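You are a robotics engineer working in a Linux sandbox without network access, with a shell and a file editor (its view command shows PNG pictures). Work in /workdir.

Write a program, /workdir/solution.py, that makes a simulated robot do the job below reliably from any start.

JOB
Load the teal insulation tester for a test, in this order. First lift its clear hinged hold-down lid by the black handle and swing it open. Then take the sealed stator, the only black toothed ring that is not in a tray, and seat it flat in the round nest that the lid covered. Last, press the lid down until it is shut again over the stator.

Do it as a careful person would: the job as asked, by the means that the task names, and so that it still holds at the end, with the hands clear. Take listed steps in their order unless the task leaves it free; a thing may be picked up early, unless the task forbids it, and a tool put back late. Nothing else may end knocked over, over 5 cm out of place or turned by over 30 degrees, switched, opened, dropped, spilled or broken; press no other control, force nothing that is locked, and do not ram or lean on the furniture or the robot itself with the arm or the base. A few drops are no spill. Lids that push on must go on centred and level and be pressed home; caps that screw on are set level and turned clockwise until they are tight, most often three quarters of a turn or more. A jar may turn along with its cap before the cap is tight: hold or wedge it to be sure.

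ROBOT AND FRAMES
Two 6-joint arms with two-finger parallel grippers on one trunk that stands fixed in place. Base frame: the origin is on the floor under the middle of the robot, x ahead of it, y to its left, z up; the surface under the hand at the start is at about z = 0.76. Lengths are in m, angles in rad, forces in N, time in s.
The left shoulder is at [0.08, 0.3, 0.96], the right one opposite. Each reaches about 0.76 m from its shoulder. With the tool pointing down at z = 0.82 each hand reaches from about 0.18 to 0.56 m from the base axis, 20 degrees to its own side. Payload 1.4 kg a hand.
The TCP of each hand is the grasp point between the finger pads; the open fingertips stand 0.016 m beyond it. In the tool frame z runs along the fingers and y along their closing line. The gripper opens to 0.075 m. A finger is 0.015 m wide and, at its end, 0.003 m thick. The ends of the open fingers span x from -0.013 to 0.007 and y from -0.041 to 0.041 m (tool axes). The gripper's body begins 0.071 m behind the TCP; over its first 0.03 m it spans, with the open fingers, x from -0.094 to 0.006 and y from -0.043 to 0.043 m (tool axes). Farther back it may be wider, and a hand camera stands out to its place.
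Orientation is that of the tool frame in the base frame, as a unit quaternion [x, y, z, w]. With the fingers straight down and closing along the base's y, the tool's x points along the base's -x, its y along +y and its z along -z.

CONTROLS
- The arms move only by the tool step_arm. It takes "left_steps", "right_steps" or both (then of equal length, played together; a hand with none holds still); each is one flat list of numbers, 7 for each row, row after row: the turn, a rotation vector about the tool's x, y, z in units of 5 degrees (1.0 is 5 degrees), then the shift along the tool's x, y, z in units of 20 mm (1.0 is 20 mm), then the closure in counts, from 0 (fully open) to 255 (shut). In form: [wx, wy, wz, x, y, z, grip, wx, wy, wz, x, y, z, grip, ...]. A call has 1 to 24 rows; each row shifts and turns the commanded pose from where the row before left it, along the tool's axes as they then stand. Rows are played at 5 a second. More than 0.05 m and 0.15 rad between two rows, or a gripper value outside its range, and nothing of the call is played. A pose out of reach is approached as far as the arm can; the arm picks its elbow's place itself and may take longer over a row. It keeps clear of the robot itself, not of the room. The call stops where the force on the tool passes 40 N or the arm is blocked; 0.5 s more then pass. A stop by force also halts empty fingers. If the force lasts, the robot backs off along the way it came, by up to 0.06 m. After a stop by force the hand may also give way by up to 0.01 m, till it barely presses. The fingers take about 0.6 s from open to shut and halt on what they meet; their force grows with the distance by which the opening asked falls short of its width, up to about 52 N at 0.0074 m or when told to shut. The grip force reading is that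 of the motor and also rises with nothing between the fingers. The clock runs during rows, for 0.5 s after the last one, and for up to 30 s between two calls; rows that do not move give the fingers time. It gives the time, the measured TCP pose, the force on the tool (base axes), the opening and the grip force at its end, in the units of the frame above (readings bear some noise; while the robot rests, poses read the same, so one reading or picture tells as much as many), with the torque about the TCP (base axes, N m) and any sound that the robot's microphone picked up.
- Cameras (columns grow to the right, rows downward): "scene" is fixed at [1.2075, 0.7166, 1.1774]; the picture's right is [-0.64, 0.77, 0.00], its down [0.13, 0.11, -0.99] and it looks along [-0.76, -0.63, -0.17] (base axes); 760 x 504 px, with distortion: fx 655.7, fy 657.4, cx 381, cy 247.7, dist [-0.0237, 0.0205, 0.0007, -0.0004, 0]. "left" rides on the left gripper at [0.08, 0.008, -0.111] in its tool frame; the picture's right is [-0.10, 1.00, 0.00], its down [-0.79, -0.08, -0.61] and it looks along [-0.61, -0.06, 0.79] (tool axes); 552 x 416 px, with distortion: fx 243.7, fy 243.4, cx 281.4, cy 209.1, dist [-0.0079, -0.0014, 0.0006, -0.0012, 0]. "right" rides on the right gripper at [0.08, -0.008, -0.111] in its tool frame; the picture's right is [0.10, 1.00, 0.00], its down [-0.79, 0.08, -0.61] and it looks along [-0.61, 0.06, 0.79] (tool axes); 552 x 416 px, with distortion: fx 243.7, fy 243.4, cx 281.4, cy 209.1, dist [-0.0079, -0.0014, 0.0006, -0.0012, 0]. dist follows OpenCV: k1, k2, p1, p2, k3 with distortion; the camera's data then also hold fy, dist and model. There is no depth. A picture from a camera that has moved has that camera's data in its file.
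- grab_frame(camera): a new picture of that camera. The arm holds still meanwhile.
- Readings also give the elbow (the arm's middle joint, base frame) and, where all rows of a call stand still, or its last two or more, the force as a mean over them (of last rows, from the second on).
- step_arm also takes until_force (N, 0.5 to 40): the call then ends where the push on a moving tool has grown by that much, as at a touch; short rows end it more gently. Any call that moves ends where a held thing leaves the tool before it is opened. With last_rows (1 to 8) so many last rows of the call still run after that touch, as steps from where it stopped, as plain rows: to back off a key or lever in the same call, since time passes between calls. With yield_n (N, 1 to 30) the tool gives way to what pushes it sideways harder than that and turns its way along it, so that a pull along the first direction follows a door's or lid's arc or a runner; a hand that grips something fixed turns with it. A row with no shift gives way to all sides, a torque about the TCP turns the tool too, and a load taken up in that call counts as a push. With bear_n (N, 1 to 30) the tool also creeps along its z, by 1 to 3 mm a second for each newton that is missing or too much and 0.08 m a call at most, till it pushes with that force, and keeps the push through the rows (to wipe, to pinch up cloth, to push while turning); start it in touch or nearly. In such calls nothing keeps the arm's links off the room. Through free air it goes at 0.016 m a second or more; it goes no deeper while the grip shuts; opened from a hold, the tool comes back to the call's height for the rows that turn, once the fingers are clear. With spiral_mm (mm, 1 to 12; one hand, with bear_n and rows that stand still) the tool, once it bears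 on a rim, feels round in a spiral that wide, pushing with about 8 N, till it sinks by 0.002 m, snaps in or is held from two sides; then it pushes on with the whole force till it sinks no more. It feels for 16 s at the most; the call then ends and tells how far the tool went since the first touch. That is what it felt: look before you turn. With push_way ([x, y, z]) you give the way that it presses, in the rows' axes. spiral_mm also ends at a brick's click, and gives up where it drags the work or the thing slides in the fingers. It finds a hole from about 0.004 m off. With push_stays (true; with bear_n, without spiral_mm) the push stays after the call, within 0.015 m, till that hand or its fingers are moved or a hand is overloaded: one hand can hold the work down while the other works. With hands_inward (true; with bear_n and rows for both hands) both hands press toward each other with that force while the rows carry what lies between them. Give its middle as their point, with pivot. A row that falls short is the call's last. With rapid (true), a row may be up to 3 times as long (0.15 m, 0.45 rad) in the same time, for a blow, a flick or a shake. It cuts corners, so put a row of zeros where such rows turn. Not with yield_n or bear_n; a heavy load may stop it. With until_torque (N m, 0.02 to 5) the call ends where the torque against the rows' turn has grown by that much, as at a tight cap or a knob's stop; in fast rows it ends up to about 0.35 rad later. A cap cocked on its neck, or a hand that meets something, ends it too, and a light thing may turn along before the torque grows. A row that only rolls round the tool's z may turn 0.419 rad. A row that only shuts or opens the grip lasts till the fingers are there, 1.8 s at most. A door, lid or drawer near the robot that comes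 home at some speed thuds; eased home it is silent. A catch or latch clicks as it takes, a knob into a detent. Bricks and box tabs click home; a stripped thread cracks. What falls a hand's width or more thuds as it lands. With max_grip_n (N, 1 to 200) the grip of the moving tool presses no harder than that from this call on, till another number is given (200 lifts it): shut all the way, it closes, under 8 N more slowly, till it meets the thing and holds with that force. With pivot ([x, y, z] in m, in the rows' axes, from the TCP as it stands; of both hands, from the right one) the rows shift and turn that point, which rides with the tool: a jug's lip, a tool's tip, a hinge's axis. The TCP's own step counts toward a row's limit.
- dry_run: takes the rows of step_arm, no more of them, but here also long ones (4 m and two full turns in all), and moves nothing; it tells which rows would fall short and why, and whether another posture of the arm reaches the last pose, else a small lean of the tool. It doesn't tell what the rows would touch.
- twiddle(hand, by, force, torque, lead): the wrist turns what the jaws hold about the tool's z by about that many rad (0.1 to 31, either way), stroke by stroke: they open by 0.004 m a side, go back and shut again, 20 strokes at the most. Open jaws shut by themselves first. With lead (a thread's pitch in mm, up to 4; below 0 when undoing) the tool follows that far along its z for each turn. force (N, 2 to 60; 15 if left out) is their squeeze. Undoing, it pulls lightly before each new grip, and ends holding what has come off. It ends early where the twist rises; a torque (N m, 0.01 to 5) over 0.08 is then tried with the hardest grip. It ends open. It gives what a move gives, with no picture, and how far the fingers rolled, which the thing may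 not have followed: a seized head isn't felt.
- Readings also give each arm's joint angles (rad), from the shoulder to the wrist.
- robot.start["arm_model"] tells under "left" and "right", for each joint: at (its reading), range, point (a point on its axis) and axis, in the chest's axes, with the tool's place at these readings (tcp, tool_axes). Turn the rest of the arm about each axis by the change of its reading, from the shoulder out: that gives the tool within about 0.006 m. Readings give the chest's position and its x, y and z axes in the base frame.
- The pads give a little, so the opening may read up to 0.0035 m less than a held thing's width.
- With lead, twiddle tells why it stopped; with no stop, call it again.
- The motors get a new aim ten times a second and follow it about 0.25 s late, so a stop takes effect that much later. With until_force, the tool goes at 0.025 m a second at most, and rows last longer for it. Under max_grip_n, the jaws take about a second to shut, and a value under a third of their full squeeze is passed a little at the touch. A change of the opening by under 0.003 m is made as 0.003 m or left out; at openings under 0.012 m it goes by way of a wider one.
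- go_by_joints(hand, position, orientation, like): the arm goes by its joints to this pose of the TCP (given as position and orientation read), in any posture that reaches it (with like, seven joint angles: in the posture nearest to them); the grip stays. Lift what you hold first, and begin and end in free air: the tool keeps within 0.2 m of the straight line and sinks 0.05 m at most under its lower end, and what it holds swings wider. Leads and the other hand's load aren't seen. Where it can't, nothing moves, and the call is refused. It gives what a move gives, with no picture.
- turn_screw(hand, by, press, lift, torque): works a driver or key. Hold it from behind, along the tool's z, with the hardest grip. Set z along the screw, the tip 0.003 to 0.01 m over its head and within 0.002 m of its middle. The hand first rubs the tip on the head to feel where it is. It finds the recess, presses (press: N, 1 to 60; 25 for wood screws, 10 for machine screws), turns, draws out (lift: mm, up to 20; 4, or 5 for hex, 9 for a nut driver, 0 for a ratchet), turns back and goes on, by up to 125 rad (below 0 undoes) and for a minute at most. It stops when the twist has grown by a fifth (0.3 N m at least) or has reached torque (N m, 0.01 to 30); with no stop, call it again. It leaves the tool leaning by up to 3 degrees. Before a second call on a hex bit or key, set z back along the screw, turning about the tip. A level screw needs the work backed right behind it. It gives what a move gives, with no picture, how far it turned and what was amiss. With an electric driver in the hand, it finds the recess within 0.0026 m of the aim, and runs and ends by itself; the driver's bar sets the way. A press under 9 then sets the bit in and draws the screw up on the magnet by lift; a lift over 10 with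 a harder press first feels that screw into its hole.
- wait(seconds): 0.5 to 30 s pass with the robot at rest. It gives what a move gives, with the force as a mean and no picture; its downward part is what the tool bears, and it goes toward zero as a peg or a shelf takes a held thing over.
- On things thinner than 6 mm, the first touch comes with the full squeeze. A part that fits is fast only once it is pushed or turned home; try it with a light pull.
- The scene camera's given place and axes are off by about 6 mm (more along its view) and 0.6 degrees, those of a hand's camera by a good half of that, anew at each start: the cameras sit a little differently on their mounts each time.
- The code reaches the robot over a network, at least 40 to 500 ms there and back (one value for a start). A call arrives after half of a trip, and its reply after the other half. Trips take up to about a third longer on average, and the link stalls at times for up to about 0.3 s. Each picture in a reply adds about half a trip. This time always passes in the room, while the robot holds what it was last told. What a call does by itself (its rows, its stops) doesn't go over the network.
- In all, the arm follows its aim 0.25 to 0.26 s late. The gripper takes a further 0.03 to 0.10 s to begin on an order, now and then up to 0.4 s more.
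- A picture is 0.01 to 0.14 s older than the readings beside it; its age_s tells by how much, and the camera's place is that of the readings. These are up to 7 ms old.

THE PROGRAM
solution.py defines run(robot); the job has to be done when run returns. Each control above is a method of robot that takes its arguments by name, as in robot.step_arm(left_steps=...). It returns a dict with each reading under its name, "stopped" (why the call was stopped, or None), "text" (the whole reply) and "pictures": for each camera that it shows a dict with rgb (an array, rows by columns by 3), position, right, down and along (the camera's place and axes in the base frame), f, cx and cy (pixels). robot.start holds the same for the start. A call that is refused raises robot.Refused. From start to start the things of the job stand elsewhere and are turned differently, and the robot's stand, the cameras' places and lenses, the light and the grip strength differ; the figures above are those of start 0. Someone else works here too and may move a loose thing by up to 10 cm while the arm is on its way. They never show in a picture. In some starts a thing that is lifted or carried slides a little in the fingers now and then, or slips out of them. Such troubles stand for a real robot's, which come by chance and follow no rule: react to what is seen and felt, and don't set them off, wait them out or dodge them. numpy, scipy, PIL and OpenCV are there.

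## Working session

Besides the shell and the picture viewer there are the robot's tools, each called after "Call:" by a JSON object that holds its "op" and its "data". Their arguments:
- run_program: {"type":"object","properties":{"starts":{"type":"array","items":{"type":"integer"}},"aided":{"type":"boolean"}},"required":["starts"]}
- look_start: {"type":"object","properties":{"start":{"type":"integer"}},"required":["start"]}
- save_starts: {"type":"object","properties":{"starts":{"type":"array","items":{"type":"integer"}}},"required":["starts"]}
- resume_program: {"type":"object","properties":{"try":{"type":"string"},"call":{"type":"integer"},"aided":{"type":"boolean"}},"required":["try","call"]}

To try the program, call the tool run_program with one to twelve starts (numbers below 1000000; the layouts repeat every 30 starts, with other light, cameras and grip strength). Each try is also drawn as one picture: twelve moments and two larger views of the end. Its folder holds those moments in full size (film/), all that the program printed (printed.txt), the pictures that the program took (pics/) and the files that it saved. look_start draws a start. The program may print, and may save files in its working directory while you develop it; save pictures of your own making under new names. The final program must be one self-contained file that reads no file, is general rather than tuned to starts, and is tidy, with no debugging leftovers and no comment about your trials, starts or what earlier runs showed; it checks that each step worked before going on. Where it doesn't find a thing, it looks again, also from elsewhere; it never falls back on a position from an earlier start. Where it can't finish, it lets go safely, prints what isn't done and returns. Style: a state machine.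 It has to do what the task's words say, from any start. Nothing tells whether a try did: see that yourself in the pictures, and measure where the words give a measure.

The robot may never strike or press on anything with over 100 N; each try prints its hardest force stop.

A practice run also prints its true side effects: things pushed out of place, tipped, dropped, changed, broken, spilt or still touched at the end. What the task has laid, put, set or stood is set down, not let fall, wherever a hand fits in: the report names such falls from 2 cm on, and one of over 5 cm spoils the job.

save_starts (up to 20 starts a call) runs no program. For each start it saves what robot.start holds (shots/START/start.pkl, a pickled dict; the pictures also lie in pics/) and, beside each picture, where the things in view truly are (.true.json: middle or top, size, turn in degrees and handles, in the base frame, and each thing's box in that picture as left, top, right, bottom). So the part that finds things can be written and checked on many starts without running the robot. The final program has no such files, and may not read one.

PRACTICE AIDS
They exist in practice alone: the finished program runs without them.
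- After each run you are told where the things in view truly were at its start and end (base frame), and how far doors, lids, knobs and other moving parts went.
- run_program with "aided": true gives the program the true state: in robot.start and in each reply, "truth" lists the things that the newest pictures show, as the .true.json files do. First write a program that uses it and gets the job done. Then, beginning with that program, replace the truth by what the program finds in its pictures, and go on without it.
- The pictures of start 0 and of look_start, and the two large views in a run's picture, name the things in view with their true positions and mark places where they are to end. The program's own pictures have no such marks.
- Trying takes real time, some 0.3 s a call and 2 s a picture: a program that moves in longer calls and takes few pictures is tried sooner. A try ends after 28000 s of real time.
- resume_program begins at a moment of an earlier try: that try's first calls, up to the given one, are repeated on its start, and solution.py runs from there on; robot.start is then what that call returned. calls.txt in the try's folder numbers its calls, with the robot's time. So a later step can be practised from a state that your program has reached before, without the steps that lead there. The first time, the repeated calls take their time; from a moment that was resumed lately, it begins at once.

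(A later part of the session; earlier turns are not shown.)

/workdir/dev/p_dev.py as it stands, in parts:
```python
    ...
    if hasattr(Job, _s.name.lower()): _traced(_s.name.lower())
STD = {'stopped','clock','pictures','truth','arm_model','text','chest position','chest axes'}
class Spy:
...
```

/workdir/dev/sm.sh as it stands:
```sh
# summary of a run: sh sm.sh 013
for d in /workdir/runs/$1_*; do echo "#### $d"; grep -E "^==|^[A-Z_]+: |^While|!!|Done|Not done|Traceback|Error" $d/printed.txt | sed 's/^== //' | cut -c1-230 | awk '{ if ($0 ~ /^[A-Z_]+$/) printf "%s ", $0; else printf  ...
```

Call:
{"op": "run_program", "data": {"starts": [19,4,17], "aided": true}}

```text
start 19: the program ran to its end; ended at 261 s after 231 calls; force stops 0; side effects: none; picture: runs/013_start19/film.png
truly, at the start (base frame, m): tester lid middle [0.492, 0.115, 0.847], turned to -0.0 degrees (shut 0.0, open 95.0); sealed stator middle [0.258, 0.076, 0.773], turned -8.0 degrees; tester nest top [0.495, 0.115, 0.812], turned -90.0 degrees; marker pen middle [0.42, 0.285, 0.769], turned -8.0 degrees; drip pan middle [0.477, -0.34, 0.768], turned -88.0 degrees; nozzle cap middle [0.47, -0.4, 0.784], turned -90.0 degrees; ink pad middle [0.435, 0.415, 0.768], turned -90.0 degrees; pad of batch slips middle [0.275, 0.29, 0.764], turned -86.0 degrees; rag middle [0.28, -0.372, 0.769], its own corners [[0.2, -0.361, 0.761], [0.206, -0.447, 0.77], [0.368, -0.363, 0.766], [0.347, -0.309, 0.76]], 58% lying open; contact pad middle [0.495, 0.115, 0.837], slid to -0.0 (shut 0.0, open 0.003); rubber stamp middle [0.26, 0.44, 0.799], turned -86.0 degrees; insulation tester cord middle [0.633, 0.32, 0.769]; sealant tube middle [0.328, -0.535, 0.77], turned 122.0 degrees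; test button middle [0.46, -0.03, 0.814], slid to -0.0 (shut 0.0, open 0.004); parts brush middle [0.67, -0.3, 0.777], turned -82.0 degrees; insulation tester middle [0.53, 0.06, 0.827], turned -90.0 degrees
truly, at the end (base frame, m): tester lid middle [0.492, 0.115, 0.847], turned to -0.0 degrees (shut 0.0, open 95.0); sealed stator middle [0.495, 0.115, 0.825], turned 126.0 degrees; tester nest top [0.495, 0.115, 0.812], turned -90.0 degrees; sealant tube middle [0.328, -0.535, 0.77], turned 122.0 degrees; marker pen middle [0.42, 0.285, 0.769], turned -8.0 degrees; rag middle [0.28, -0.372, 0.769], its own corners [[0.2, -0.361, 0.761], [0.206, -0.447, 0.77], [0.368, -0.363, 0.766], [0.347, -0.309, 0.76]], 58% lying open; nozzle cap middle [0.47, -0.4, 0.784], turned -90.0 degrees; pad of batch slips middle [0.275, 0.29, 0.764], turned -86.0 degrees; ink pad middle [0.435, 0.415, 0.768], turned -90.0 degrees; rubber stamp middle [0.26, 0.44, 0.799], turned -86.0 degrees; drip pan middle [0.477, -0.34, 0.768], turned -88.0 degrees; contact pad middle [0.495, 0.115, 0.838], slid to 0.001 (shut 0.0, open 0.003); bare stator middle [0.29, -0.704, 0.802], turned -90.0 degrees; bare stator middle [0.398, -0.706, 0.774], turned -58.0 degrees; bare stator middle [0.288, -0.706, 0.774], turned -109.0 degrees; bare stator middle [0.51, -0.705, 0.802], turned 160.0 degrees
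truly, parts that move: tester lid turns from 0 (shut) to 95 (open) degrees: -0 at the start, -0 to 95 on the way, -0 at the end; contact pad slides from 0 (shut) to 3 (open) mm: -0 at the start, -0 to 1 on the way, 1 at the end; test button slides from 0 (shut) to 4 (open) mm: -0 at the start, -0 to -0 on the way, -0 at the end; tester power switch turns from 0 (shut) to 50 (open) degrees: -0 at the start, -0 to -0 on the way, -0 at the end; solvent spray trigger turns from 0 (shut) to 20 (open) degrees: -0 at the start, -0 to -0 on the way, -0 at the end
.4 -3. ] w 0.0316 0.1 F [-1  2  1] 
take_handle:798  l t239 k0.0 pos [-78.5   0.4 907.5] err [-2.5 -0.6 -0.1] [ 0.1 -0.2  0.6] lead [2.5 0.6 0.1] w 0.0316 0.1 F [-3  0  2] 
   look#30 take_handle:799  LID -0.0 ST [  0.   0. 812.] yaw 36.0 tilt 0
      fit tester [16  0 19 43 22] 0.63 [ -2.6   8.  821. ] tilt 0.8 yaw 359.1
      sight True error [  6.4 -21.2 -20.7] [6.1 1.8 0.5]
      lid 0.0
take_handle:805  l t241 k1 pos [-59.6  -2.9 896. ] err [-0.   1.3 -1.3] [0.  0.3 0.1] lead [ 2.6 -0.8  1.4] w 0.0316 0.0 F [-3  0  2] 
take_handle:806  l t242 k1 pos [-33.7 -12.9 882.9] err [ 1.3 -0.9  0.9] [-0.3 -0.  -0.1] lead [1.3 0.1 0.5] w 0.0316 0.1 F [-6  1  3] 
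take_handle:808  opening 0 -> 0.0097 20.9 pos [-34.2 -13.2 881. ] 
take_handle:811  opening 0.0097 -> 0.01 2.2 pos [-34.4 -13.4 881. ] 
press_lid:1040   l t246 k0.9 pos [-34.3 -13.  881.2] err [ 0.7 -1.  -0.8] [ 0.2  0.2 -0.4] lead [1.1 1.6 2.9] w 0.01 2.3 F [ 3 -2  0] 
press_lid:1042   l t248 k0.9 pos [-34.  -14.  878.7] err [ 1.  -2.   7.7] [-0.3 -1.1 -0.5] lead [-0.   3.4 -5.1] w 0.0101 3.4 F [-1  1  6] 
press_lid:1042   l t249 k0.9 pos [-32.8 -13.2 877.9] err [ 2.2 -1.2  6.9] [-0.5 -1.6 -0.3] lead [ -2.2   4.3 -11.5] w 0.0101 2.9 F [-2 -1  6] 
press_lid:1042   l t250 k0.9 pos [-32.5 -13.4 877.5] err [ 2.5 -1.4  6.5] [-0.6 -1.7 -0.2] lead [ -4.5   5.3 -16.9] w 0.0103 3.4 F [-2  0  3] 
press_lid:1042   l t251 k0.9 pos [-32.  -13.  877.6] err [ 3.  -1.   6.6] [-0.8 -1.3 -0.1] lead [ -7.1   5.7 -21.9] w 0.0103 4.0 F [-2  0  3] 
leave_handle:815 l t252 k0.0 pos [-31.8 -13.9 878.5] err [ 0.2 -0.9  0.9] [ 0.2 -0.1 -0.2] lead [-0.2  0.9 -0.9] w 0.0101 2.4 F [-2  0  0] 
leave_handle:816 opening 0.018 -> 0.0182 0.1 pos [-31.7 -13.6 878.5] 
leave_handle:817 l t254 k0.0 pos [-87.2   4.1 914.2] err [ 2.6 -1.1  1.6] [ 0.1 -0.3  0.2] lead [-2.6  1.1 -1.6] w 0.0182 0.0 F [ 5 -1 -3] 
== CHECK_SHUT
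inspections:780  l t258 k0.0 pos [-148.6   34.8  960.8] err [ 1.4 -0.2 -4.2] [-0.4  0.5  0.6] lead [-1.4  0.2  4.2] w 0.0182 0.0 F [ 1  1 -4] 
inspections:781  opening 0.075 -> 0.0746 0.1 pos [-148.9   34.7  961.9] 
   look#31 inspections:782  LID -0.0 ST [  0.   0. 812.] yaw 36.0 tilt 0
      fit tester [13 18 48 74 34] 0.67 [  2.   -6.4 802.7] tilt 0.8 yaw 1.1
      sight True error [  3.1 -12.2 -13.3] [ 6.2  0.9 -0.5]
      lid -0.5
park:756         l t261 k0.0 pos [-124.2  225.6  975.2] err [-0.8  1.1  0.1] [ 0.4 -0.5  0.5] lead [ 0.8 -1.1 -0.1] w 0.0746 0.0 F [-5 -1 -4] 
Done: the stator is seated and the lid is shut.

start 4: the program ran to its end; ended at 262 s after 215 calls; force stops 1, the hardest at 41 N; side effects: none; picture: runs/013_start4/film.png
truly, at the start (base frame, m): tester lid middle [0.492, 0.065, 0.847], turned to -0.0 degrees (shut 0.0, open 95.0); sealed stator middle [0.249, -0.019, 0.773], turned 23.0 degrees; tester nest top [0.495, 0.065, 0.812], turned -90.0 degrees; marker pen middle [0.42, 0.235, 0.769], turned -8.0 degrees; ink pad middle [0.435, 0.365, 0.768], turned -90.0 degrees; drip pan middle [0.477, -0.39, 0.768], turned -88.0 degrees; pad of batch slips middle [0.275, 0.24, 0.764], turned -86.0 degrees; rubber stamp middle [0.26, 0.39, 0.799], turned -86.0 degrees; nozzle cap middle [0.47, -0.45, 0.784], turned -90.0 degrees; rag middle [0.28, -0.422, 0.769], its own corners [[0.2, -0.411, 0.761], [0.206, -0.497, 0.77], [0.368, -0.413, 0.766], [0.347, -0.359, 0.76]], 58% lying open; test button middle [0.46, -0.08, 0.814], slid to -0.0 (shut 0.0, open 0.004); contact pad middle [0.495, 0.065, 0.837], slid to -0.0 (shut 0.0, open 0.003); insulation tester cord middle [0.633, 0.27, 0.769]; parts brush middle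 [0.67, -0.35, 0.777], turned -82.0 degrees; tester power switch middle [0.508, -0.03, 0.822], turned to -0.0 degrees (shut 0.0, open 50.0); sealant tube middle [0.328, -0.585, 0.77], turned 122.0 degrees
truly, at the end (base frame, m): tester lid middle [0.492, 0.064, 0.847], turned to -0.0 degrees (shut 0.0, open 95.0); sealed stator middle [0.497, 0.064, 0.825], turned 86.0 degrees; tester nest top [0.496, 0.064, 0.812], turned -90.0 degrees; rag middle [0.28, -0.422, 0.769], its own corners [[0.2, -0.411, 0.761], [0.206, -0.497, 0.77], [0.368, -0.413, 0.766], [0.347, -0.359, 0.76]], 58% lying open; nozzle cap middle [0.47, -0.45, 0.784], turned -90.0 degrees; grooved block middle [0.26, -0.458, 0.765], turned -63.0 degrees; ink pad middle [0.435, 0.365, 0.768], turned -90.0 degrees; marker pen middle [0.42, 0.235, 0.769], turned -8.0 degrees; rubber stamp middle [0.26, 0.39, 0.799], turned -86.0 degrees; sealant tube middle [0.328, -0.585, 0.77], turned 122.0 degrees; pad of batch slips middle [0.275, 0.24, 0.764], turned -86.0 degrees; drip pan middle [0.477, -0.39, 0.768], turned -88.0 degrees; contact pad middle [0.496, 0.064, 0.838], slid to 0.001 (shut 0.0, open 0.003); insulation tester plug middle [0.66, 0.383, 0.835], turned 0.0 degrees; insulation tester cord middle [0.633, 0.27, 0.769]; bare stator middle [0.29, -0.754, 0.802], turned -90.0 degrees
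truly, parts that move: tester lid turns from 0 (shut) to 95 (open) degrees: -0 at the start, -0 to 95 on the way, -0 at the end; test button slides from 0 (shut) to 4 (open) mm: -0 at the start, -0 to -0 on the way, -0 at the end; contact pad slides from 0 (shut) to 3 (open) mm: -0 at the start, -0 to 1 on the way, 1 at the end; tester power switch turns from 0 (shut) to 50 (open) degrees: -0 at the start, -0 to -0 on the way, -0 at the end; solvent spray trigger turns from 0 (shut) to 20 (open) degrees: -0 at the start, -0 to -0 on the way, -0 at the end
3.4 880.6] 
   !! step_arm {'stops so far': '1, the hardest at 41 N'}
take_handle:811  opening 0.0099 -> 0.0099 12.2 pos [-35.  -13.7 880.6] 
   !! step_arm {'stops so far': '1, the hardest at 41 N'}
press_lid:1040   l t247 k0.9 pos [-34.8 -13.2 880.7] err [ 0.2 -1.2 -1.3] [-0.   0.2 -0.1] lead [2.1 1.9 2.8] w 0.0099 6.2 F [ 0  0 -1] 
   !! step_arm {'stops so far': '1, the hardest at 41 N'}
press_lid:1042   l t248 k0.9 pos [-34.8 -13.1 879.7] err [ 0.2 -1.1  8.7] [-0.3 -1.  -0.3] lead [ 1.8  2.9 -6.2] w 0.0099 6.3 F [-4  2  7] 
   !! step_arm {'stops so far': '1, the hardest at 41 N'}
press_lid:1042   l t249 k0.9 pos [-33.8 -13.4 878.6] err [ 1.2 -1.4  7.6] [-0.6 -1.8 -0.3] lead [  0.4   4.  -13.2] w 0.0099 6.9 F [-8  4  4] 
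   !! step_arm {'stops so far': '1, the hardest at 41 N'}
press_lid:1042   l t250 k0.9 pos [-32.1 -14.3 877.3] err [ 2.9 -2.3  6.3] [-0.6 -1.1 -0.3] lead [ -2.5   6.  -18.2] w 0.0099 5.0 F [-7  4  6] 
   !! step_arm {'stops so far': '1, the hardest at 41 N'}
press_lid:1042   l t251 k0.9 pos [-32.1 -14.3 877.1] err [ 2.9 -2.3  6.1] [-0.6 -0.9 -0.3] lead [ -5.1   7.7 -22.5] w 0.0099 5.2 F [-5  2  6] 
   !! step_arm {'stops so far': '1, the hardest at 41 N'}
leave_handle:815 l t252 k0.0 pos [-32.1 -14.8 878.2] err [ 0.  -0.5  1.1] [ 0.  -0.4 -0.1] lead [ 0.   0.5 -1.1] w 0.0099 4.7 F [-2  1  0] 
   !! step_arm {'stops so far': '1, the hardest at 41 N'}
leave_handle:816 opening 0.018 -> 0.0179 0.0 pos [-32.2 -14.9 878.1] 
   !! step_arm {'stops so far': '1, the hardest at 41 N'}
leave_handle:817 l t255 k0.0 pos [-87.7   2.9 914.3] err [ 2.4 -1.5  1.8] [-0.  -0.2  0. ] lead [-2.4  1.5 -1.8] w 0.0179 0.0 F [ 3 -2 -2] 
== CHECK_SHUT
   !! step_arm {'stops so far': '1, the hardest at 41 N'}
inspections:780  l t258 k0.0 pos [-149.6   34.3  962. ] err [ 0.4 -0.7 -3. ] [-0.1  0.4 -0. ] lead [-0.4  0.7  3. ] w 0.0179 0.0 F [-2  4 -3] 
   !! step_arm {'stops so far': '1, the hardest at 41 N'}
inspections:781  opening 0.075 -> 0.0749 0.0 pos [-149.5   34.5  962.2] 
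   look#25 inspections:782  NESTMOVED [ 1. -1.  0.] LID -0.0 ST [  1.   0. 812.] yaw 41.0 tilt 0
      fit tester [16 20 50 59 32] 0.61 [  1.7  -2.6 814.4] tilt 0.9 yaw 359.5
      sight True error [ 1.5  8.4 -3.6] [ 0.3  0.8 -2. ]
      lid 0.0
   !! step_arm {'stops so far': '1, the hardest at 41 N'}
park:756         l t262 k0.0 pos [-132.9  246.7  976.5] err [0.1 0.6 1. ] [ 0.  -0.3  0.2] lead [-0.1 -0.6 -1. ] w 0.0749 0.1 F [-2  0 -2] 
Done: the stator is seated and the lid is shut.

start 17: the program ran to its end; ended at 197 s after 170 calls; force stops 0; side effects: none; picture: runs/013_start17/film.png
truly, at the start (base frame, m): tester lid middle [0.592, 0.015, 0.847], turned to -0.0 degrees (shut 0.0, open 95.0); sealed stator middle [0.376, -0.17, 0.773], turned -134.0 degrees; tester nest top [0.595, 0.015, 0.812], turned -90.0 degrees; rubber stamp middle [0.36, 0.34, 0.799], turned -86.0 degrees; pad of batch slips middle [0.375, 0.19, 0.764], turned -86.0 degrees; ink pad middle [0.535, 0.315, 0.768], turned -90.0 degrees; marker pen middle [0.52, 0.185, 0.769], turned -8.0 degrees; rag middle [0.38, -0.472, 0.769], its own corners [[0.3, -0.461, 0.761], [0.306, -0.547, 0.77], [0.468, -0.463, 0.766], [0.447, -0.409, 0.76]], 58% lying open; grooved block middle [0.36, -0.508, 0.765], turned -63.0 degrees; test button middle [0.56, -0.13, 0.814], slid to -0.0 (shut 0.0, open 0.004); drip pan middle [0.577, -0.44, 0.768], turned -88.0 degrees; nozzle cap middle [0.57, -0.5, 0.784], turned -90.0 degrees; tester power switch middle [0.608, -0.08, 0.822], turned to -0.0 degrees (shut 0.0, open 50.0); contact pad middle [0.595, 0.015, 0.837], slid to -0.0 (shut 0.0, open 0.003); sealant tube middle [0.428, -0.635, 0.77], turned 122.0 degrees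; insulation tester cord middle [0.733, 0.22, 0.769]
truly, at the end (base frame, m): tester lid middle [0.592, 0.015, 0.847], turned to -0.0 degrees (shut 0.0, open 95.0); sealed stator middle [0.595, 0.015, 0.825], turned -98.0 degrees; tester nest top [0.595, 0.015, 0.812], turned -90.0 degrees; rubber stamp middle [0.36, 0.34, 0.799], turned -86.0 degrees; rag middle [0.38, -0.472, 0.769], its own corners [[0.3, -0.461, 0.761], [0.306, -0.547, 0.77], [0.468, -0.463, 0.766], [0.447, -0.409, 0.76]], 58% lying open; grooved block middle [0.36, -0.508, 0.765], turned -63.0 degrees; pad of batch slips middle [0.375, 0.19, 0.764], turned -86.0 degrees; ink pad middle [0.535, 0.315, 0.768], turned -90.0 degrees; sealant tube middle [0.428, -0.635, 0.77], turned 122.0 degrees; marker pen middle [0.52, 0.185, 0.769], turned -8.0 degrees; nozzle cap middle [0.57, -0.5, 0.784], turned -90.0 degrees; drip pan middle [0.577, -0.44, 0.768], turned -88.0 degrees; bare stator middle [0.39, -0.804, 0.802], turned -90.0 degrees; contact pad middle [0.595, 0.015, 0.838], slid to 0.001 (shut 0.0, open 0.003); bare stator middle [0.388, -0.806, 0.774], turned -109.0 degrees; insulation tester plug middle [0.76, 0.333, 0.835], turned 0.0 degrees
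truly, parts that move: tester lid turns from 0 (shut) to 95 (open) degrees: -0 at the start, -0 to 92.4 on the way, -0 at the end; test button slides from 0 (shut) to 4 (open) mm: -0 at the start, -0 to -0 on the way, -0 at the end; tester power switch turns from 0 (shut) to 50 (open) degrees: -0 at the start, -0 to -0 on the way, -0 at the end; contact pad slides from 0 (shut) to 3 (open) mm: -0 at the start, -0 to 1 on the way, 1 at the end; solvent spray trigger turns from 0 (shut) to 20 (open) degrees: -0 at the start, -0 to -0 on the way, -0 at the end
[-0.2  0.1 -0. ] lead [-1.   1.1 -6.7] w 0.0317 0.0 F [-12   5   0] 
take_handle:808  opening 0 -> 0.0101 2.7 pos [-15.2 -13.4 919.7] 
take_handle:811  opening 0.0101 -> 0.0101 3.2 pos [-15.2 -13.4 919.6] 
press_lid:1040   l t176 k0.9 pos [-23.1 -13.8 905.7] err [-2.4 -1.8 -6.5] [ 0.   1.5 -0.7] lead [1.6 3.1 0.2] w 0.0101 2.4 F [ 3 -2  1] 
press_lid:1040   l t177 k0.9 pos [-25.  -13.4 900.2] err [ 0.1 -1.4 -4.8] [-0.1  0.3 -0.4] lead [1.3 4.2 5.1] w 0.0101 2.2 F [ 0 -1 -1] 
press_lid:1040   l t178 k0.9 pos [-26.6 -13.2 895.7] err [ 2.4 -1.2 -1.9] [-0.1 -0.5  0.1] lead [-1.2  4.9  6.4] w 0.0103 3.0 F [ 6 -5 -1] 
press_lid:1040   l t179 k0.9 pos [-28.4 -13.7 894.2] err [ 3.9 -1.7  4.3] [-0.2 -0.9  0.1] lead [-5.   6.2  1.5] w 0.0104 4.6 F [12 -6  0] 
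press_lid:1040   l t180 k0.9 pos [-33.8 -12.  889.4] err [ 1.2 -0.   7.4] [-0.  -1.1 -0.3] lead [-5.7  5.5 -6.1] w 0.0104 4.4 F [ 6 -3  0] 
   !! step_arm {'heard': 'click'}
press_lid:1042   l t182 k0.9 pos [-36.  -12.  879.8] err [-1.  -0.   8.8] [ 0.1 -0.5 -0.2] lead [ -4.1   5.  -14.3] w 0.0103 3.6 F [-2  1  4] 
press_lid:1042   l t183 k0.9 pos [-34.4 -12.4 878.4] err [ 0.6 -0.4  7.4] [-0.3 -0.9 -0.1] lead [ -4.3   4.9 -20.3] w 0.0104 5.0 F [-6  4  6] 
press_lid:1042   l t184 k0.9 pos [-33.2 -12.8 877.8] err [ 1.8 -0.8  6.8] [-0.4 -1.1 -0.1] lead [ -5.7   5.2 -25.2] w 0.0104 5.5 F [-6  4  7] 
press_lid:1042   l t185 k0.9 pos [-32.4 -13.1 877.1] err [ 2.6 -1.1  6.1] [-0.6 -1.   0. ] lead [ -7.7   5.8 -28.8] w 0.0104 4.8 F [-7  3  6] 
leave_handle:815 l t186 k0.0 pos [-32.3 -13.6 878.2] err [ 0.1 -0.5  1.1] [ 0.1 -0.2 -0.2] lead [-0.1  0.5 -1.1] w 0.0104 3.7 F [-5  2  1] 
leave_handle:816 opening 0.018 -> 0.0182 0.1 pos [-32.6 -13.9 878.1] 
leave_handle:817 l t189 k0.0 pos [-85.5   3.4 912.5] err [ 5.1 -1.3 -0.1] [-0.3 -0.6 -0.1] lead [-5.1  1.3  0.1] w 0.0182 0.1 F [ 6 -4 -3] 
== CHECK_SHUT
inspections:780  l t193 k0.0 pos [-148.1   35.4  959.2] err [ 1.9  0.4 -5.8] [-0.4 -0.   0.5] lead [-1.9 -0.4  5.8] w 0.0182 0.0 F [ 0  1 -2] 
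inspections:781  opening 0.075 -> 0.0745 0.0 pos [-147.2   35.9  960.2] 
   look#22 inspections:782  LID -0.0 ST [  0.   0. 812.] yaw 37.0 tilt 0
      fit tester [ 0 19 49 21 34] 0.43 [ -0.8  -3.5 811.3] tilt 0.7 yaw 359.6
      sight True error [-7.9 -3.2 -0. ] [ 1.1 -1.5  0. ]
      lid -0.5
park:756         l t197 k0.0 pos [-222.5  305.5  974.6] err [ 0.9 -1.2 -0.7] [-0.  -1.2  0.6] lead [-0.9  1.2  0.7] w 0.0745 0.0 F [-4  0 -3] 
Done: the stator is seated and the lid is shut.
```

```bash
cd /workdir/dev && sed -i "s/STD = {'stopped',/STD = {'stops so far','stopped',/" p_dev.py && sh sm.sh 013 | grep -v "stops so far"
```

```text
#### /workdir/runs/013_start17
FIND_TESTER CHECK_OPEN 
     !! dry_run {'every row is in reach': ''}
LIFT_LID CHECK_OPEN FIND_STATOR GRASP_STATOR 
  GRASP_STATOR: the stator isn't where it was seen
FIND_STATOR GRASP_STATOR SEAT_STATOR CHECK_SEAT CHECK_SHUT DRAW_LID CHECK_SHUT PRESS_LID 
     !! step_arm {'stopped in row 1 (left hand)': 'the held thing left the tool; the commanded pose is now the measured one'}

  PRESS_LID: the left arm was stopped: stopped in row 1 (left hand): the held thing left the tool; the commanded pose is now the measured one
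CHECK_SHUT PRESS_LID 
     !! step_arm {'heard': 'click'}
CHECK_SHUT 
  Done: the stator is seated and the lid is shut.
   look#22 inspections:782  LID -0.0 ST [  0.   0. 812.] yaw 37.0 tilt 0
#### /workdir/runs/013_start19
FIND_TESTER CHECK_OPEN 
     !! dry_run {'every row is in reach': ''}
LIFT_LID CHECK_OPEN PUSH_LID CHECK_OPEN FIND_STATOR GRASP_STATOR SEAT_STATOR 
     !! step_arm {'stopped in row 10 (left hand)': 'the held thing left the tool; the commanded pose is now the measured one'}

  SEAT_STATOR: the left arm was stopped: stopped in row 10 (left hand): the held thing left the tool; the commanded pose is now the measured one
CHECK_SEAT FIND_STATOR GRASP_STATOR SEAT_STATOR CHECK_SEAT CHECK_SHUT DRAW_LID CHECK_SHUT PRESS_LID 
     !! step_arm {'stopped in row 1 (left hand)': 'the held thing left the tool; the commanded pose is now the measured one'}

  PRESS_LID: the left arm was stopped: stopped in row 1 (left hand): the held thing left the tool; the commanded pose is now the measured one
CHECK_SHUT PRESS_LID 
     !! step_arm {'heard': 'click', 'stopped in row 2 (left hand)': 'the held thing left the tool; the commanded pose is now the measured one'}

  PRESS_LID: the left arm was stopped: stopped in row 2 (left hand): the held thing left the tool; the commanded pose is now the measured one
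CHECK_SHUT PRESS_LID CHECK_SHUT 
  Done: the stator is seated and the lid is shut.
   look#31 inspections:782  LID -0.0 ST [  0.   0. 812.] yaw 36.0 tilt 0
#### /workdir/runs/013_start4
FIND_TESTER CHECK_OPEN 
     !! dry_run {'every row is in reach': ''}
LIFT_LID 
     !! step_arm {'stopped in row 1 (left hand)': 'the held thing left the tool; the commanded pose is now the measured one'}

  LIFT_LID: the left arm was stopped: stopped in row 1 (left hand): the held thing left the tool; the commanded pose is now the measured one
CHECK_OPEN PUSH_LID CHECK_OPEN FIND_STATOR GRASP_STATOR SEAT_STATOR CHECK_SEAT CHECK_SHUT DRAW_LID CHECK_SHUT PRESS_LID 
     !! step_arm {'stopped in row 3 (left hand)': 'the held thing left the tool; the commanded pose is now the measured one'}

  PRESS_LID: the left arm was stopped: stopped in row 3 (left hand): the held thing left the tool; the commanded pose is now the measured one
CHECK_SHUT PRESS_LID 
     !! step_arm {'heard': 'click'}


  PRESS_LID: the left arm was stopped: stopped in row 2 (left hand): the force on the tool passed its limit at 41 N (the readings are from after the stop); the commanded pose is now the measured one




CHECK_SHUT 

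PRESS_LID 













  PRESS_LID: the left arm was stopped: stopped in row 1 (left hand): the held thing left the tool; the commanded pose is now the measured one




CHECK_SHUT 

PRESS_LID 














CHECK_SHUT 



  Done: the stator is seated and the lid is shut.
   look#25 inspections:782  NESTMOVED [ 1. -1.  0.] LID -0.0 ST [  1.   0. 812.] yaw 41.0 tilt 0
```

```bash
cd /workdir/runs && grep -v "stops so far" 013_start4/printed.txt | awk '/== LIFT_LID/,/== CHECK_OPEN/' | cut -c1-190; grep -v "stops so far" 013_start4/printed.txt | awk '/== DRAW_LID/,0' | cut -c1-190 | head -110
```

```text
== LIFT_LID
take_handle:796  opening 0.032 -> 0.0323 0.0 pos [-149.1   34.6  965.2] 
take_handle:797  l t14 k0.0 pos [-107.    11.   930.2] err [ 1.7 -0.3  2.1] [ 0.2 -0.  -0.1] lead [-1.7  0.3 -2.1] w 0.0323 0.1 F [0 0 3] 
take_handle:798  l t15 k0.0 pos [-75.9   2.7 906.2] err [ 0.   1.8 -1.4] [0.3 0.4 0.2] lead [-0.  -1.8  1.4] w 0.0323 0.0 F [-4  2  2] 
   look#2 take_handle:799  LID -0.0 ST [-246.  -84.  760.] yaw 23.0 tilt 0
      fit tester [27  0 23 57 19] 0.74 [ -0.4   2.3 809.9] tilt 0.8 yaw 0.2
      sight True error [ 2.5  5.5 -2.5] [ 0.8  0.2 -2.4]
      lid 0.0
take_handle:805  l t16 k1 pos [-60.4  -4.4 896.9] err [-0.9 -0.2 -0.5] [ 0.1 -0.2  0.1] lead [ 0.9 -1.6  1.9] w 0.0323 0.0 F [-3  2  2] 
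take_handle:806  l t18 k1 pos [-35.9 -14.  882.9] err [-0.9 -2.   0.9] [-0.1  0.3 -0.2] lead [1.8 0.4 1. ] w 0.0323 0.1 F [-3  2  3] 
take_handle:808  opening 0 -> 0.0099 6.4 pos [-35.8 -14.6 881.4] 
take_handle:811  opening 0.0099 -> 0.0099 0.9 pos [-36.1 -14.9 881.4] 
lift_lid:919     l t23 k0.9 pos [-35.6 -12.6 881.6] err [-3.8 -0.6 -9.6] [ 0.5  0.6 -0.6] lead [ 5.6  1.7 11.9] w 0.0103 0.4 F [ 1 -1 -5] 
lift_lid:919     l t25 k0.9 pos [-36.9  -9.4 884.9] err [ -9.1   2.6 -15.2] [ 1.4  2.9 -0.3] lead [14.2 -1.  25.9] w 0.0103 0.9 F [ 1 -1 -8] 
lift_lid:919     l t26 k0.9 pos [-35.2  -9.2 888.1] err [-12.2   2.8 -20.5] [ 2.   4.1 -0.5] lead [25.  -3.7 43.8] w 0.0103 1.4 F [-3  0 -7] 
lift_lid:919     l t27 k0.9 pos [-14.2 -11.6 921.8] err [3.4 0.4 5.1] [-0.1 -0.7  0. ] lead [19.1 -3.8 34.3] w 0.0103 2.6 F [ 0 -2 -2] 
lift_lid:919     l t28 k0.9 pos [ -9.4 -11.9 927.9] err [2.  0.1 3.7] [-0.1 -1.3  0.2] lead [15.2 -3.5 27.2] w 0.0103 2.8 F [-1  0 -3] 
lift_lid:919     l t29 k0.9 pos [ -6.7 -11.8 930.6] err [-2.1  0.2 -0.6] [0.3 0.2 0.1] lead [15.8 -3.3 25.1] w 0.0103 2.3 F [-6  2 -4] 
lift_lid:919     l t30 k0.9 pos [ -0.8 -12.  936.3] err [-3.6  0.  -1.3] [ 0.2  0.4 -0.2] lead [17.7 -3.  23.9] w 0.0103 2.3 F [-9  2 -5] 
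lift_lid:919     l t31 k0.9 pos [  9.5 -12.  943.8] err [-1.1  0.   0.5] [-0.2  0.4 -0.2] lead [17.1 -2.7 21. ] w 0.0106 3.0 F [-8  2 -4] 
lift_lid:919     l t32 k0.9 pos [ 18.  -11.9 948.8] err [-1.   0.1  0.5] [-0.1  0.  -0.2] lead [16.4 -2.5 18.4] w 0.0106 3.5 F [-6  1 -1] 
lift_lid:919     l t33 k0.9 pos [ 27.9 -12.1 953.7] err [ 0.1 -0.1  1.1] [ 0.1  0.  -0.1] lead [14.6 -2.2 15.4] w 0.0106 3.0 F [-9  2 -2] 
lift_lid:919     l t34 k0.9 pos [ 36.4 -12.2 956.6] err [-0.5 -0.2  0.6] [ 0.  -0.1 -0.2] lead [13.7 -1.8 13.3] w 0.0106 3.2 F [-10   4  -3] 
lift_lid:919     l t35 k0.9 pos [ 44.7 -12.5 959.2] err [-1.6 -0.5  0.5] [ 0.1  0.1 -0.2] lead [13.9 -1.1 11.5] w 0.0106 4.1 F [-6  3 -2] 
lift_lid:919     l t36 k0.9 pos [ 55.1 -12.5 960.9] err [-0.7 -0.5  0.4] [ 0.2  0.3 -0. ] lead [13.2 -0.5  9.9] w 0.0106 3.8 F [-7  1 -1] 
lift_lid:919     l t37 k0.9 pos [ 65.2 -12.6 961.9] err [-0.3 -0.6  0.4] [-0.1  0.3 -0.1] lead [12.2  0.2  8.6] w 0.0106 4.3 F [-14   5  -3] 
lift_lid:919     l t38 k0.9 pos [ 71.8 -12.6 962.2] err [-3.5 -0.6  0.5] [-0.4  0.2 -0.1] lead [14.4  0.7  7.1] w 0.0106 4.8 F [-14   4  -4] 
lift_lid:919     l t39 k0.9 pos [ 78.4 -12.6 962.3] err [-6.6 -0.6  1.4] [ 0.6  1.1 -0.5] lead [19.6  1.3  5.1] w 0.0103 2.5 F [-12   3  -1] 
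lift_lid:919     l t40 k0.9 pos [ 80.  -12.5 962.5] err [-5.  -0.5  1.6] [ 0.7  0.6 -1. ] lead [22.6  1.6  3. ] w 0.0103 1.5 F [ 5 -3  8] 
   !! step_arm {'stopped in row 1 (left hand)': 'the held thing left the tool; the commanded pose is now the measured one'}
LIFT_LID: the left arm was stopped: stopped in row 1 (left hand): the held thing left the tool; the commanded pose is now the measured one
withdraw:768     l t42 k0.0 pos [ 78.4 -13.4 962.6] err [ 0.  -0.1  0. ] [0. 0. 0.] lead [0.  0.1 0. ] w 0.0103 1.5 F [0 0 0] 
withdraw:770     opening 0.0213 -> 0.0213 0.0 pos [ 78.8 -13.9 963.4] 
attempt:746      l t45 k0.0 pos [  60.    17.6 1000. ] err [  0.2  -1.  -10.1] [0.5 0.8 0.6] lead [-0.2  1.  10.1] w 0.0213 0.0 F [ 4 -1  0] 
withdraw:773     l t46 k0.0 pos [ 60.2  17.1 998.6] err [ 0.2 -0.5 -1.4] [0.  0.1 0.3] lead [-0.2  0.5  1.4] w 0.0213 0.1 F [ 0  0 -1] 
== CHECK_OPEN
== DRAW_LID
draw_lid:1019    opening 0 -> 0.0 41.2 pos [-153.4   33.4  963.7] 
draw_lid:1022    l t122 k0.0 pos [  -5.5   -3.6 1025.5] err [-4.4 -3.   1.8] [-0.3 -0.7  0.5] lead [ 4.4  3.  -1.8] w 0.0 40.8 F [-7  5 -4] 
draw_lid:1023    l t124 k0.0 pos [  87.3   -2.7 1010.4] err [-1.6 -2.1  4.7] [-0.5 -0.8  0.6] lead [ 1.6  2.1 -4.7] w 0.0 40.7 F [-8  3 -3] 
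draw_lid:1024    l t125 k1 pos [ 88.7  -0.6 998.5] err [-0.2  0.   2.8] [0.2 0.1 0. ] lead [ 1.7  2.1 -7.5] w 0.0 41.3 F [ 2 -2  3] 
draw_lid:1027    l t126 k0.0 pos [ 85.9  -2.  981. ] err [12.6 -5.5 16.5] [-1.6 -3.3  0.3] lead [-12.6   5.5 -16.5] w 0.0 41.2 F [ 6 -4  4] 
draw_lid:1027    l t127 k0.0 pos [ 71.1  -1.8 982.1] err [12.5 -5.3 16.8] [-2.  -3.7  0.3] lead [-12.5   5.3 -16.8] w 0.0 41.6 F [10 -3  3] 
draw_lid:1027    l t128 k0.0 pos [ 57.3  -1.9 981.2] err [13.4 -5.4 16.7] [-1.8 -3.6  0.4] lead [-13.4   5.4 -16.7] w 0.0 41.4 F [ 7 -2  2] 
draw_lid:1027    l t129 k0.0 pos [ 40.5  -1.7 978. ] err [11.1 -5.2 16. ] [-1.7 -3.3  0.3] lead [-11.1   5.2 -16. ] w 0.0 41.0 F [ 6 -4  4] 
draw_lid:1027    l t130 k0.0 pos [ 22.6  -0.5 969.7] err [ 7.4 -4.  11.9] [-1.3 -2.6  0.3] lead [ -7.4   4.  -11.9] w 0.0 41.2 F [ 3 -2  4] 
draw_lid:1027    l t131 k0.0 pos [  5.7   0.7 952.7] err [ 4.1 -2.8  0.6] [-0.1 -0.6 -0.1] lead [-4.1  2.8 -0.6] w 0.0 41.6 F [ 3 -2  1] 
draw_lid:1027    l t132 k0.0 pos [ -9.4   2.1 941.5] err [ 1.8 -1.4 -3.3] [0.5 0.2 0. ] lead [-1.8  1.4  3.3] w 0.0 41.3 F [ 7 -3  1] 
draw_lid:1027    l t133 k0.0 pos [-22.4   2.2 932.3] err [ 0.8 -1.3 -3.9] [0.6 0.2 0.3] lead [-0.8  1.3  3.9] w 0.0 42.2 F [ 6 -4  0] 
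draw_lid:1028    l t134 k0.0 pos [-23.2   1.2 948.6] err [-0.8 -1.  -8.7] [0.5 0.5 0.2] lead [0.8 1.  8.7] w 0.0 41.5 F [ 4 -2 -2] 
draw_lid:1029    l t135 k0.0 pos [-55.9   7.6 980.2] err [ 3.9 -2.6 -1.2] [-0.1 -0.5  0.3] lead [-3.9  2.6  1.2] w 0.0 41.0 F [ 4 -3  0] 
== CHECK_SHUT
inspections:780  l t137 k0.0 pos [-146.5   32.5  964.5] err [ 3.5 -2.5 -0.5] [ 0.1  0.  -0.2] lead [-3.5  2.5  0.5] w 0.0 40.6 F [ 3 -2  2] 
inspections:781  opening 0.075 -> 0.0749 0.0 pos [-147.7   32.9  963.8] 
   look#17 inspections:782  LID 36.8 ST [  1.  -1. 812.] yaw 41.0 tilt 0
      fit tester [26 15 51 33 35] 0.56 [ -1.2  -2.2 812. ] tilt 0.1 yaw 359.7
      sight True error [ 3.9  8.6 -4. ] [ 0.3  0.9 -2.2]
      lid 37.0
== PRESS_LID
take_handle:796  opening 0.032 -> 0.0323 0.1 pos [-147.    35.7  963.1] 
take_handle:797  l t143 k0.0 pos [ -56.6   10.2 1003.7] err [-4.2 -1.1 -0.9] [ 0.6 -0.2  0.3] lead [4.2 1.1 0.9] w 0.0323 0.1 F [-4  2  0] 
take_handle:798  l t144 k0.0 pos [-30.7   1.  972.4] err [-4.2  0.  -3.5] [0.4 0.3 0.6] lead [ 4.2 -0.   3.5] w 0.0323 0.1 F [-4  1  0] 
   look#18 take_handle:799  LID 36.8 ST [  1.  -1. 812.] yaw 41.0 tilt 0
      fit tester [31  0 38 30 23] 0.74 [  0.9   3.7 808.7] tilt 0.8 yaw 0.3
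      sight True error [ 0.9  5.9 -1.1] [ 0.   0.2 -2.5]
      lid 36.5
take_handle:805  l t145 k1 pos [-12.8  -3.4 962.9] err [0.8 0.8 1.4] [ 0.  -0.2 -0. ] lead [ 3.4 -0.8  2.1] w 0.0323 0.0 F [-8  3 -1] 
take_handle:806  l t146 k1 pos [  4.5 -11.  942.4] err [-1.3  1.   2.4] [-0.2  0.1 -0.2] lead [ 4.7 -1.8 -0.4] w 0.0323 0.1 F [-7  2 -1] 
take_handle:807  l t147 k1 pos [  6.1 -12.1 940.3] err [ 0.3 -0.1  0.3] [ 0.   0.2 -0.2] lead [ 4.4 -1.7 -0.7] w 0.0323 0.1 F [-4  3 -1] 
take_handle:808  opening 0 -> 0.0099 26.3 pos [  7.  -11.7 940.6] 
take_handle:811  opening 0.0099 -> 0.0099 2.4 pos [  6.8 -12.4 941. ] 
press_lid:1040   l t152 k0.9 pos [  5.2 -14.2 939.2] err [ 6.4 -2.2  4.9] [-0.5 -0.7 -0.4] lead [-3.1  0.9 -6.1] w 0.0103 3.7 F [2 0 3] 
   !! step_arm {'stopped in row 3 (left hand)': 'the held thing left the tool; the commanded pose is now the measured one'}
PRESS_LID: the left arm was stopped: stopped in row 3 (left hand): the held thing left the tool; the commanded pose is now the measured one
withdraw:768     l t154 k0.0 pos [-10.4 -13.5 923.9] err [ 0.   0.1 -0.1] [ 0.1  0.  -0.1] lead [ 0.  -0.1  0.1] w 0.0099 1.3 F [ 1  1 -1] 
withdraw:770     opening 0.020900000000000002 -> 0.0209 0.0 pos [-10.3 -13.3 923.9] 
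attempt:746      l t157 k0.0 pos [-42.5  17.1 962.9] err [ 2.5 -2.4  2.7] [-0.1 -0.4  0.3] lead [-2.5  2.4 -2.7] w 0.0209 0.0 F [ 4 -2  0] 
withdraw:773     l t158 k0.0 pos [-43.1  16.9 962.2] err [-0.6 -0.2 -0.7] [ 0.1  0.2 -0.1] lead [0.6 0.2 0.7] w 0.0209 0.0 F [1 0 0] 
== CHECK_SHUT
inspections:780  l t161 k0.0 pos [-147.2   33.3  966.6] err [ 2.8 -1.7  1.6] [-0.5  0.   0.1] lead [-2.8  1.7 -1.6] w 0.0209 0.1 F [ 2 -2  1] 
inspections:781  opening 0.075 -> 0.0749 0.0 pos [-149.    34.5  965.6] 
   look#19 inspections:782  LID 26.5 ST [  1.  -1. 812.] yaw 41.0 tilt 0
      fit tester [25 19 47 41 32] 0.57 [ -1.   -3.5 815.9] tilt 0.7 yaw 359.8
      sight True error [ 3.1  7.6 -3.5] [ 0.5  0.7 -2.2]
      lid 27.0
== PRESS_LID
take_handle:796  opening 0.032 -> 0.0319 0.0 pos [-146.8   36.4  963.2] 
take_handle:797  l t170 k0.0 pos [-72.   12.  993.2] err [-1.7  0.7  4.6] [ 0.5 -0.4 -0.2] lead [ 1.7 -0.7 -4.6] w 0.0319 0.1 F [0 0 2] 
take_handle:798  l t171 k0.0 pos [-47.1   3.2 959.2] err [-4.1  2.3 -2. ] [0.6 0.4 0.2] lead [ 4.1 -2.3  2. ] w 0.0319 0.1 F [-4  2  0] 
   look#20 take_handle:799  LID 26.5 ST [  1.  -1. 812.] yaw 41.0 tilt 0
      fit tester [32  0 34 35 20] 0.71 [  0.7   2.9 809.8] tilt 0.6 yaw 0.2
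      sight True error [ 1.   5.8 -1.7] [ 0.1  0.2 -2.5]
      lid 26.0
take_handle:805  l t172 k1 pos [-30.4  -4.2 947.9] err [-1.1  0.1  0.3] [-0.2  0.  -0. ] lead [ 5.2 -2.4  1.8] w 0.0319 0.0 F [-4  2  0] 
take_handle:806  l t173 k1 pos [ -5.8 -13.2 928.4] err [ 3.1 -1.2  1.3] [-0.2 -0.2  0. ] lead [ 2.1 -1.2  0.5] w 0.0319 0.2 F [-7  3  0] 
take_handle:807  l t174 k1 pos [ -5.7 -13.9 929.2] err [ 3.2 -1.9  2.1] [-0.3 -0.5 -0.1] lead [-1.   0.7 -1.6] w 0.0319 0.1 F [ 4 -1  1] 
take_handle:807  l t175 k1 pos [ -8.9 -11.7 924.3] err [-0.   0.3 -2.8] [ 0.2  0.3 -0.1] lead [-1.   0.3  1.3] w 0.0319 0.1 F [ 2 -1  0] 
take_handle:807  l t176 k1 pos [ -9.9 -11.7 924.9] err [-1.   0.3 -2.2] [ 0.1  0.1 -0.1] lead [ 0.  -0.   3.5] w 0.0319 0.2 F [ 3 -2 -1] 
take_handle:808  opening 0 -> 0.0095 30.4 pos [-10.  -11.7 924.2] 
take_handle:811  opening 0.0095 -> 0.0095 55.1 pos [-10.  -11.6 924.2] 
press_lid:1040   l t180 k0.9 pos [-12.5 -12.6 922.7] err [ 2.2 -0.6  2.1] [ 0.3 -0.8 -0.7] lead [-2.   0.4  1.6] w 0.0095 55.0 F [ 5 -2 -2] 
press_lid:1040   l t182 k0.9 pos [-16.2 -13.  918.7] err [ 3.7 -1.   5.2] [ 0.6 -1.5 -0.4] lead [-5.5  1.4 -3.7] w 0.0095 55.2 F [ 6 -2  0] 
press_lid:1040   l t183 k0.9 pos [-19.3 -12.8 915.2] err [ 5.3 -0.8  9.1] [ 0.3 -2.1 -0.1] lead [-10.3   2.  -12.4] w 0.0095 54.8 F [ 6 -2 -1] 
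press_lid:1040   l t184 k0.9 pos [-25.4 -12.1 906. ] err [ 3.3 -0.1  7.6] [ 0.1 -1.2 -0.1] lead [-12.6   1.8 -18.7] w 0.0095 55.1 F [ 4 -3  2] 
press_lid:1040   l t185 k0.9 pos [-33.5 -12.3 891.3] err [-1.3 -0.3  1. ] [-0.1  0.3  0.1] lead [-10.    1.9 -17.8] w 0.0095 55.2 F [2 0 4] 
   !! step_arm {'heard': 'click'}
press_lid:1040   l t186 k0.9 pos [-37.4 -11.8 880.4] err [-2.4  0.2 -1.6] [-0.3  0.8  0. ] lead [ -6.7   1.5 -14.4] w 0.0095 55.2 F [-1  0  5] 
press_lid:1042   l t187 k0.9 pos [-37.7 -12.6 879.6] err [-2.7 -0.6  8.6] [-0.6 -0.7 -0.4] lead [ -3.4   1.9 -21.5] w 0.0095 55.3 F [-11   7  14] 
press_lid:1042   l t188 k0.9 pos [-36.3 -10.9 879.4] err [-1.3  1.1  8.4] [-0.6 -1.  -0.1] lead [ -1.8   0.6 -27.7] w 0.0095 55.0 F [-18  11  16] 
press_lid:1042   l t189 k0.9 pos [-36.1 -11.  878.9] err [-1.1  1.   7.9] [-0.6 -1.2 -0.1] lead [ -0.5  -0.5 -32.8] w 0.0095 54.6 F [-23  14  20] 
PRESS_LID: the left arm was stopped: stopped in row 2 (left hand): the force on the tool passed its limit at 41 N (the readings are from after the stop); the commanded pose is now the measur
withdraw:768     l t191 k0.0 pos [-36.5 -12.  881.1] err [ 0.1 -0.1  0.1] [0.  0.1 0.1] lead [-0.1  0.1 -0.1] w 0.0095 55.0 F [0 0 0] 
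withdraw:770     opening 0.020499999999999997 -> 0.0205 0.1 pos [-36.6 -12.1 881. ] 
attempt:746      l t194 k0.0 pos [-76.2  18.3 904.4] err [ 3.6 -2.9 -1.5] [-0.3  0.1  0.6] lead [-3.6  2.9  1.5] w 0.0205 0.0 F [ 3 -3 -3] 
withdraw:773     l t194 k0.0 pos [-76.4  18.9 914. ] err [-0.2  0.6 -6. ] [0.2 0.9 0.2] lead [ 0.2 -0.6  6. ] w 0.0205 0.0 F [ 0  1 -4] 
== CHECK_SHUT
inspections:780  l t198 k0.0 pos [-149.5   35.3  959.4] err [ 0.5  0.3 -5.6] [-0.5  0.9  0.5] lead [-0.5 -0.3  5.6] w 0.0205 0.0 F [-1  2 -3] 
inspections:781  opening 0.075 -> 0.0749 0.0 pos [-150.    35.1  959.4] 
   look#21 inspections:782  NESTMOVED [1. 0. 0.] LID -0.0 ST [  1.  -1. 812.] yaw 41.0 tilt 0
      fit tester [16 17 50 46 32] 0.55 [ -0.6  -4.2 816.3] tilt 0.7 yaw 359.9
      sight True error [ 3.2  9.6 -4.3] [ 0.2  0.8 -2.4]
      lid 0.0
== PRESS_LID
take_handle:796  opening 0.032 -> 0.0319 0.0 pos [-147.4   39.4  958.6] 
take_handle:797  l t207 k0.0 pos [-106.2   10.4  929.1] err [ 2.6 -0.9  1.1] [0.  0.3 0.3] lead [-2.6  0.9 -1.1] w 0.0319 0.0 F [2 0 3] 
take_handle:798  l t208 k0.0 pos [-76.3   2.8 905.4] err [-0.3  1.9 -2.2] [0.  0.8 0.5] lead [ 0.3 -1.9  2.2] w 0.0319 0.0 F [-4  2  2] 
   look#22 take_handle:799  NESTMOVED [1. 0. 0.] LID -0.0 ST [  1.  -1. 812.] yaw 41.0 tilt 0
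      fit tester [21  0 23 56 20] 0.7 [  0.1   2.5 809.7] tilt 0.9 yaw 0.1
      sight True error [ 2.   6.2 -2.9] [ 0.8  0.1 -2.5]
      lid -0.5
take_handle:805  l t209 k1 pos [-61.1  -5.  895.5] err [-1.6 -0.7 -1.9] [ 0.1  0.1 -0.1] lead [ 1.9 -1.1  4.1] w 0.0319 0.1 F [-5  2  4] 
take_handle:806  l t210 k1 pos [-33.7 -12.  883.9] err [1.3 0.  1.9] [ 0.1  0.1 -0.1] lead [ 0.6 -1.2  2.2] w 0.0319 0.0 F [-3  1  2] 
take_handle:808  opening 0 -> 0.0099 19.5 pos [-34.8 -12.8 881.6] 
take_handle:811  opening 0.0099 -> 0.0099 1.1 pos [-35.1 -12.9 881.1] 
press_lid:1040   l t215 k0.9 pos [-34.9 -12.6 881.1] err [ 0.1 -0.6 -0.9] [ 0.3  0.3 -0.4] lead [1.7 0.3 5.4] w 0.0099 1.9 F [0 0 1] 
press_lid:1042   l t216 k0.9 pos [-33.  -14.  878.5] err [ 2.  -2.   7.5] [-0.8 -1.  -0.2] lead [-0.4  2.2 -2.6] w 0.0103 2.8 F [-2  2  4] 
press_lid:1042   l t217 k0.9 pos [-32.8 -13.3 878. ] err [ 2.2 -1.3  7. ] [-0.9 -1.2  0. ] lead [-2.5  3.3 -9.3] w 0.0103 2.6 F [-2  0  3] 
press_lid:1042   l t218 k0.9 pos [-32.9 -13.7 877.6] err [ 2.1 -1.7  6.6] [-1.1 -1.4  0. ] lead [ -4.4   4.6 -14.9] w 0.0103 2.9 F [-3  2  4] 
press_lid:1042   l t219 k0.9 pos [-32.5 -13.7 877.3] err [ 2.5 -1.7  6.3] [-0.8 -1.3  0. ] lead [ -6.4   5.8 -19.7] w 0.0103 2.7 F [-3  2  4] 
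PRESS_LID: the left arm was stopped: stopped in row 1 (left hand): the held thing left the tool; the commanded pose is now the measured one
withdraw:768     l t221 k0.0 pos [-32.6 -14.3 878.4] err [ 0.  -0.3  0.6] [ 0.1 -0.2 -0.2] lead [ 0.   0.3 -0.6] w 0.0099 1.9 F [0 0 0] 
withdraw:770     opening 0.020900000000000002 -> 0.0209 0.1 pos [-32.7 -14.5 878.3] 
attempt:746      l t223 k0.0 pos [-74.6  17.  905.2] err [ 1.3 -1.7  1.8] [-0.3 -0.3  0.2] lead [-1.3  1.7 -1.8] w 0.0209 0.1 F [ 2 -2 -2] 
withdraw:773     l t224 k0.0 pos [-76.8  17.5 915.6] err [-2.2  0.5 -4.4] [0.3 0.4 0. ] lead [ 2.2 -0.5  4.4] w 0.0209 0.0 F [ 0  0 -3] 
== CHECK_SHUT
inspections:780  l t228 k0.0 pos [-151.    36.3  960.5] err [-1.   1.3 -4.5] [-0.1  0.6  0.2] lead [ 1.  -1.3  4.5] w 0.0209 0.1 F [ 0  2 -2] 
```

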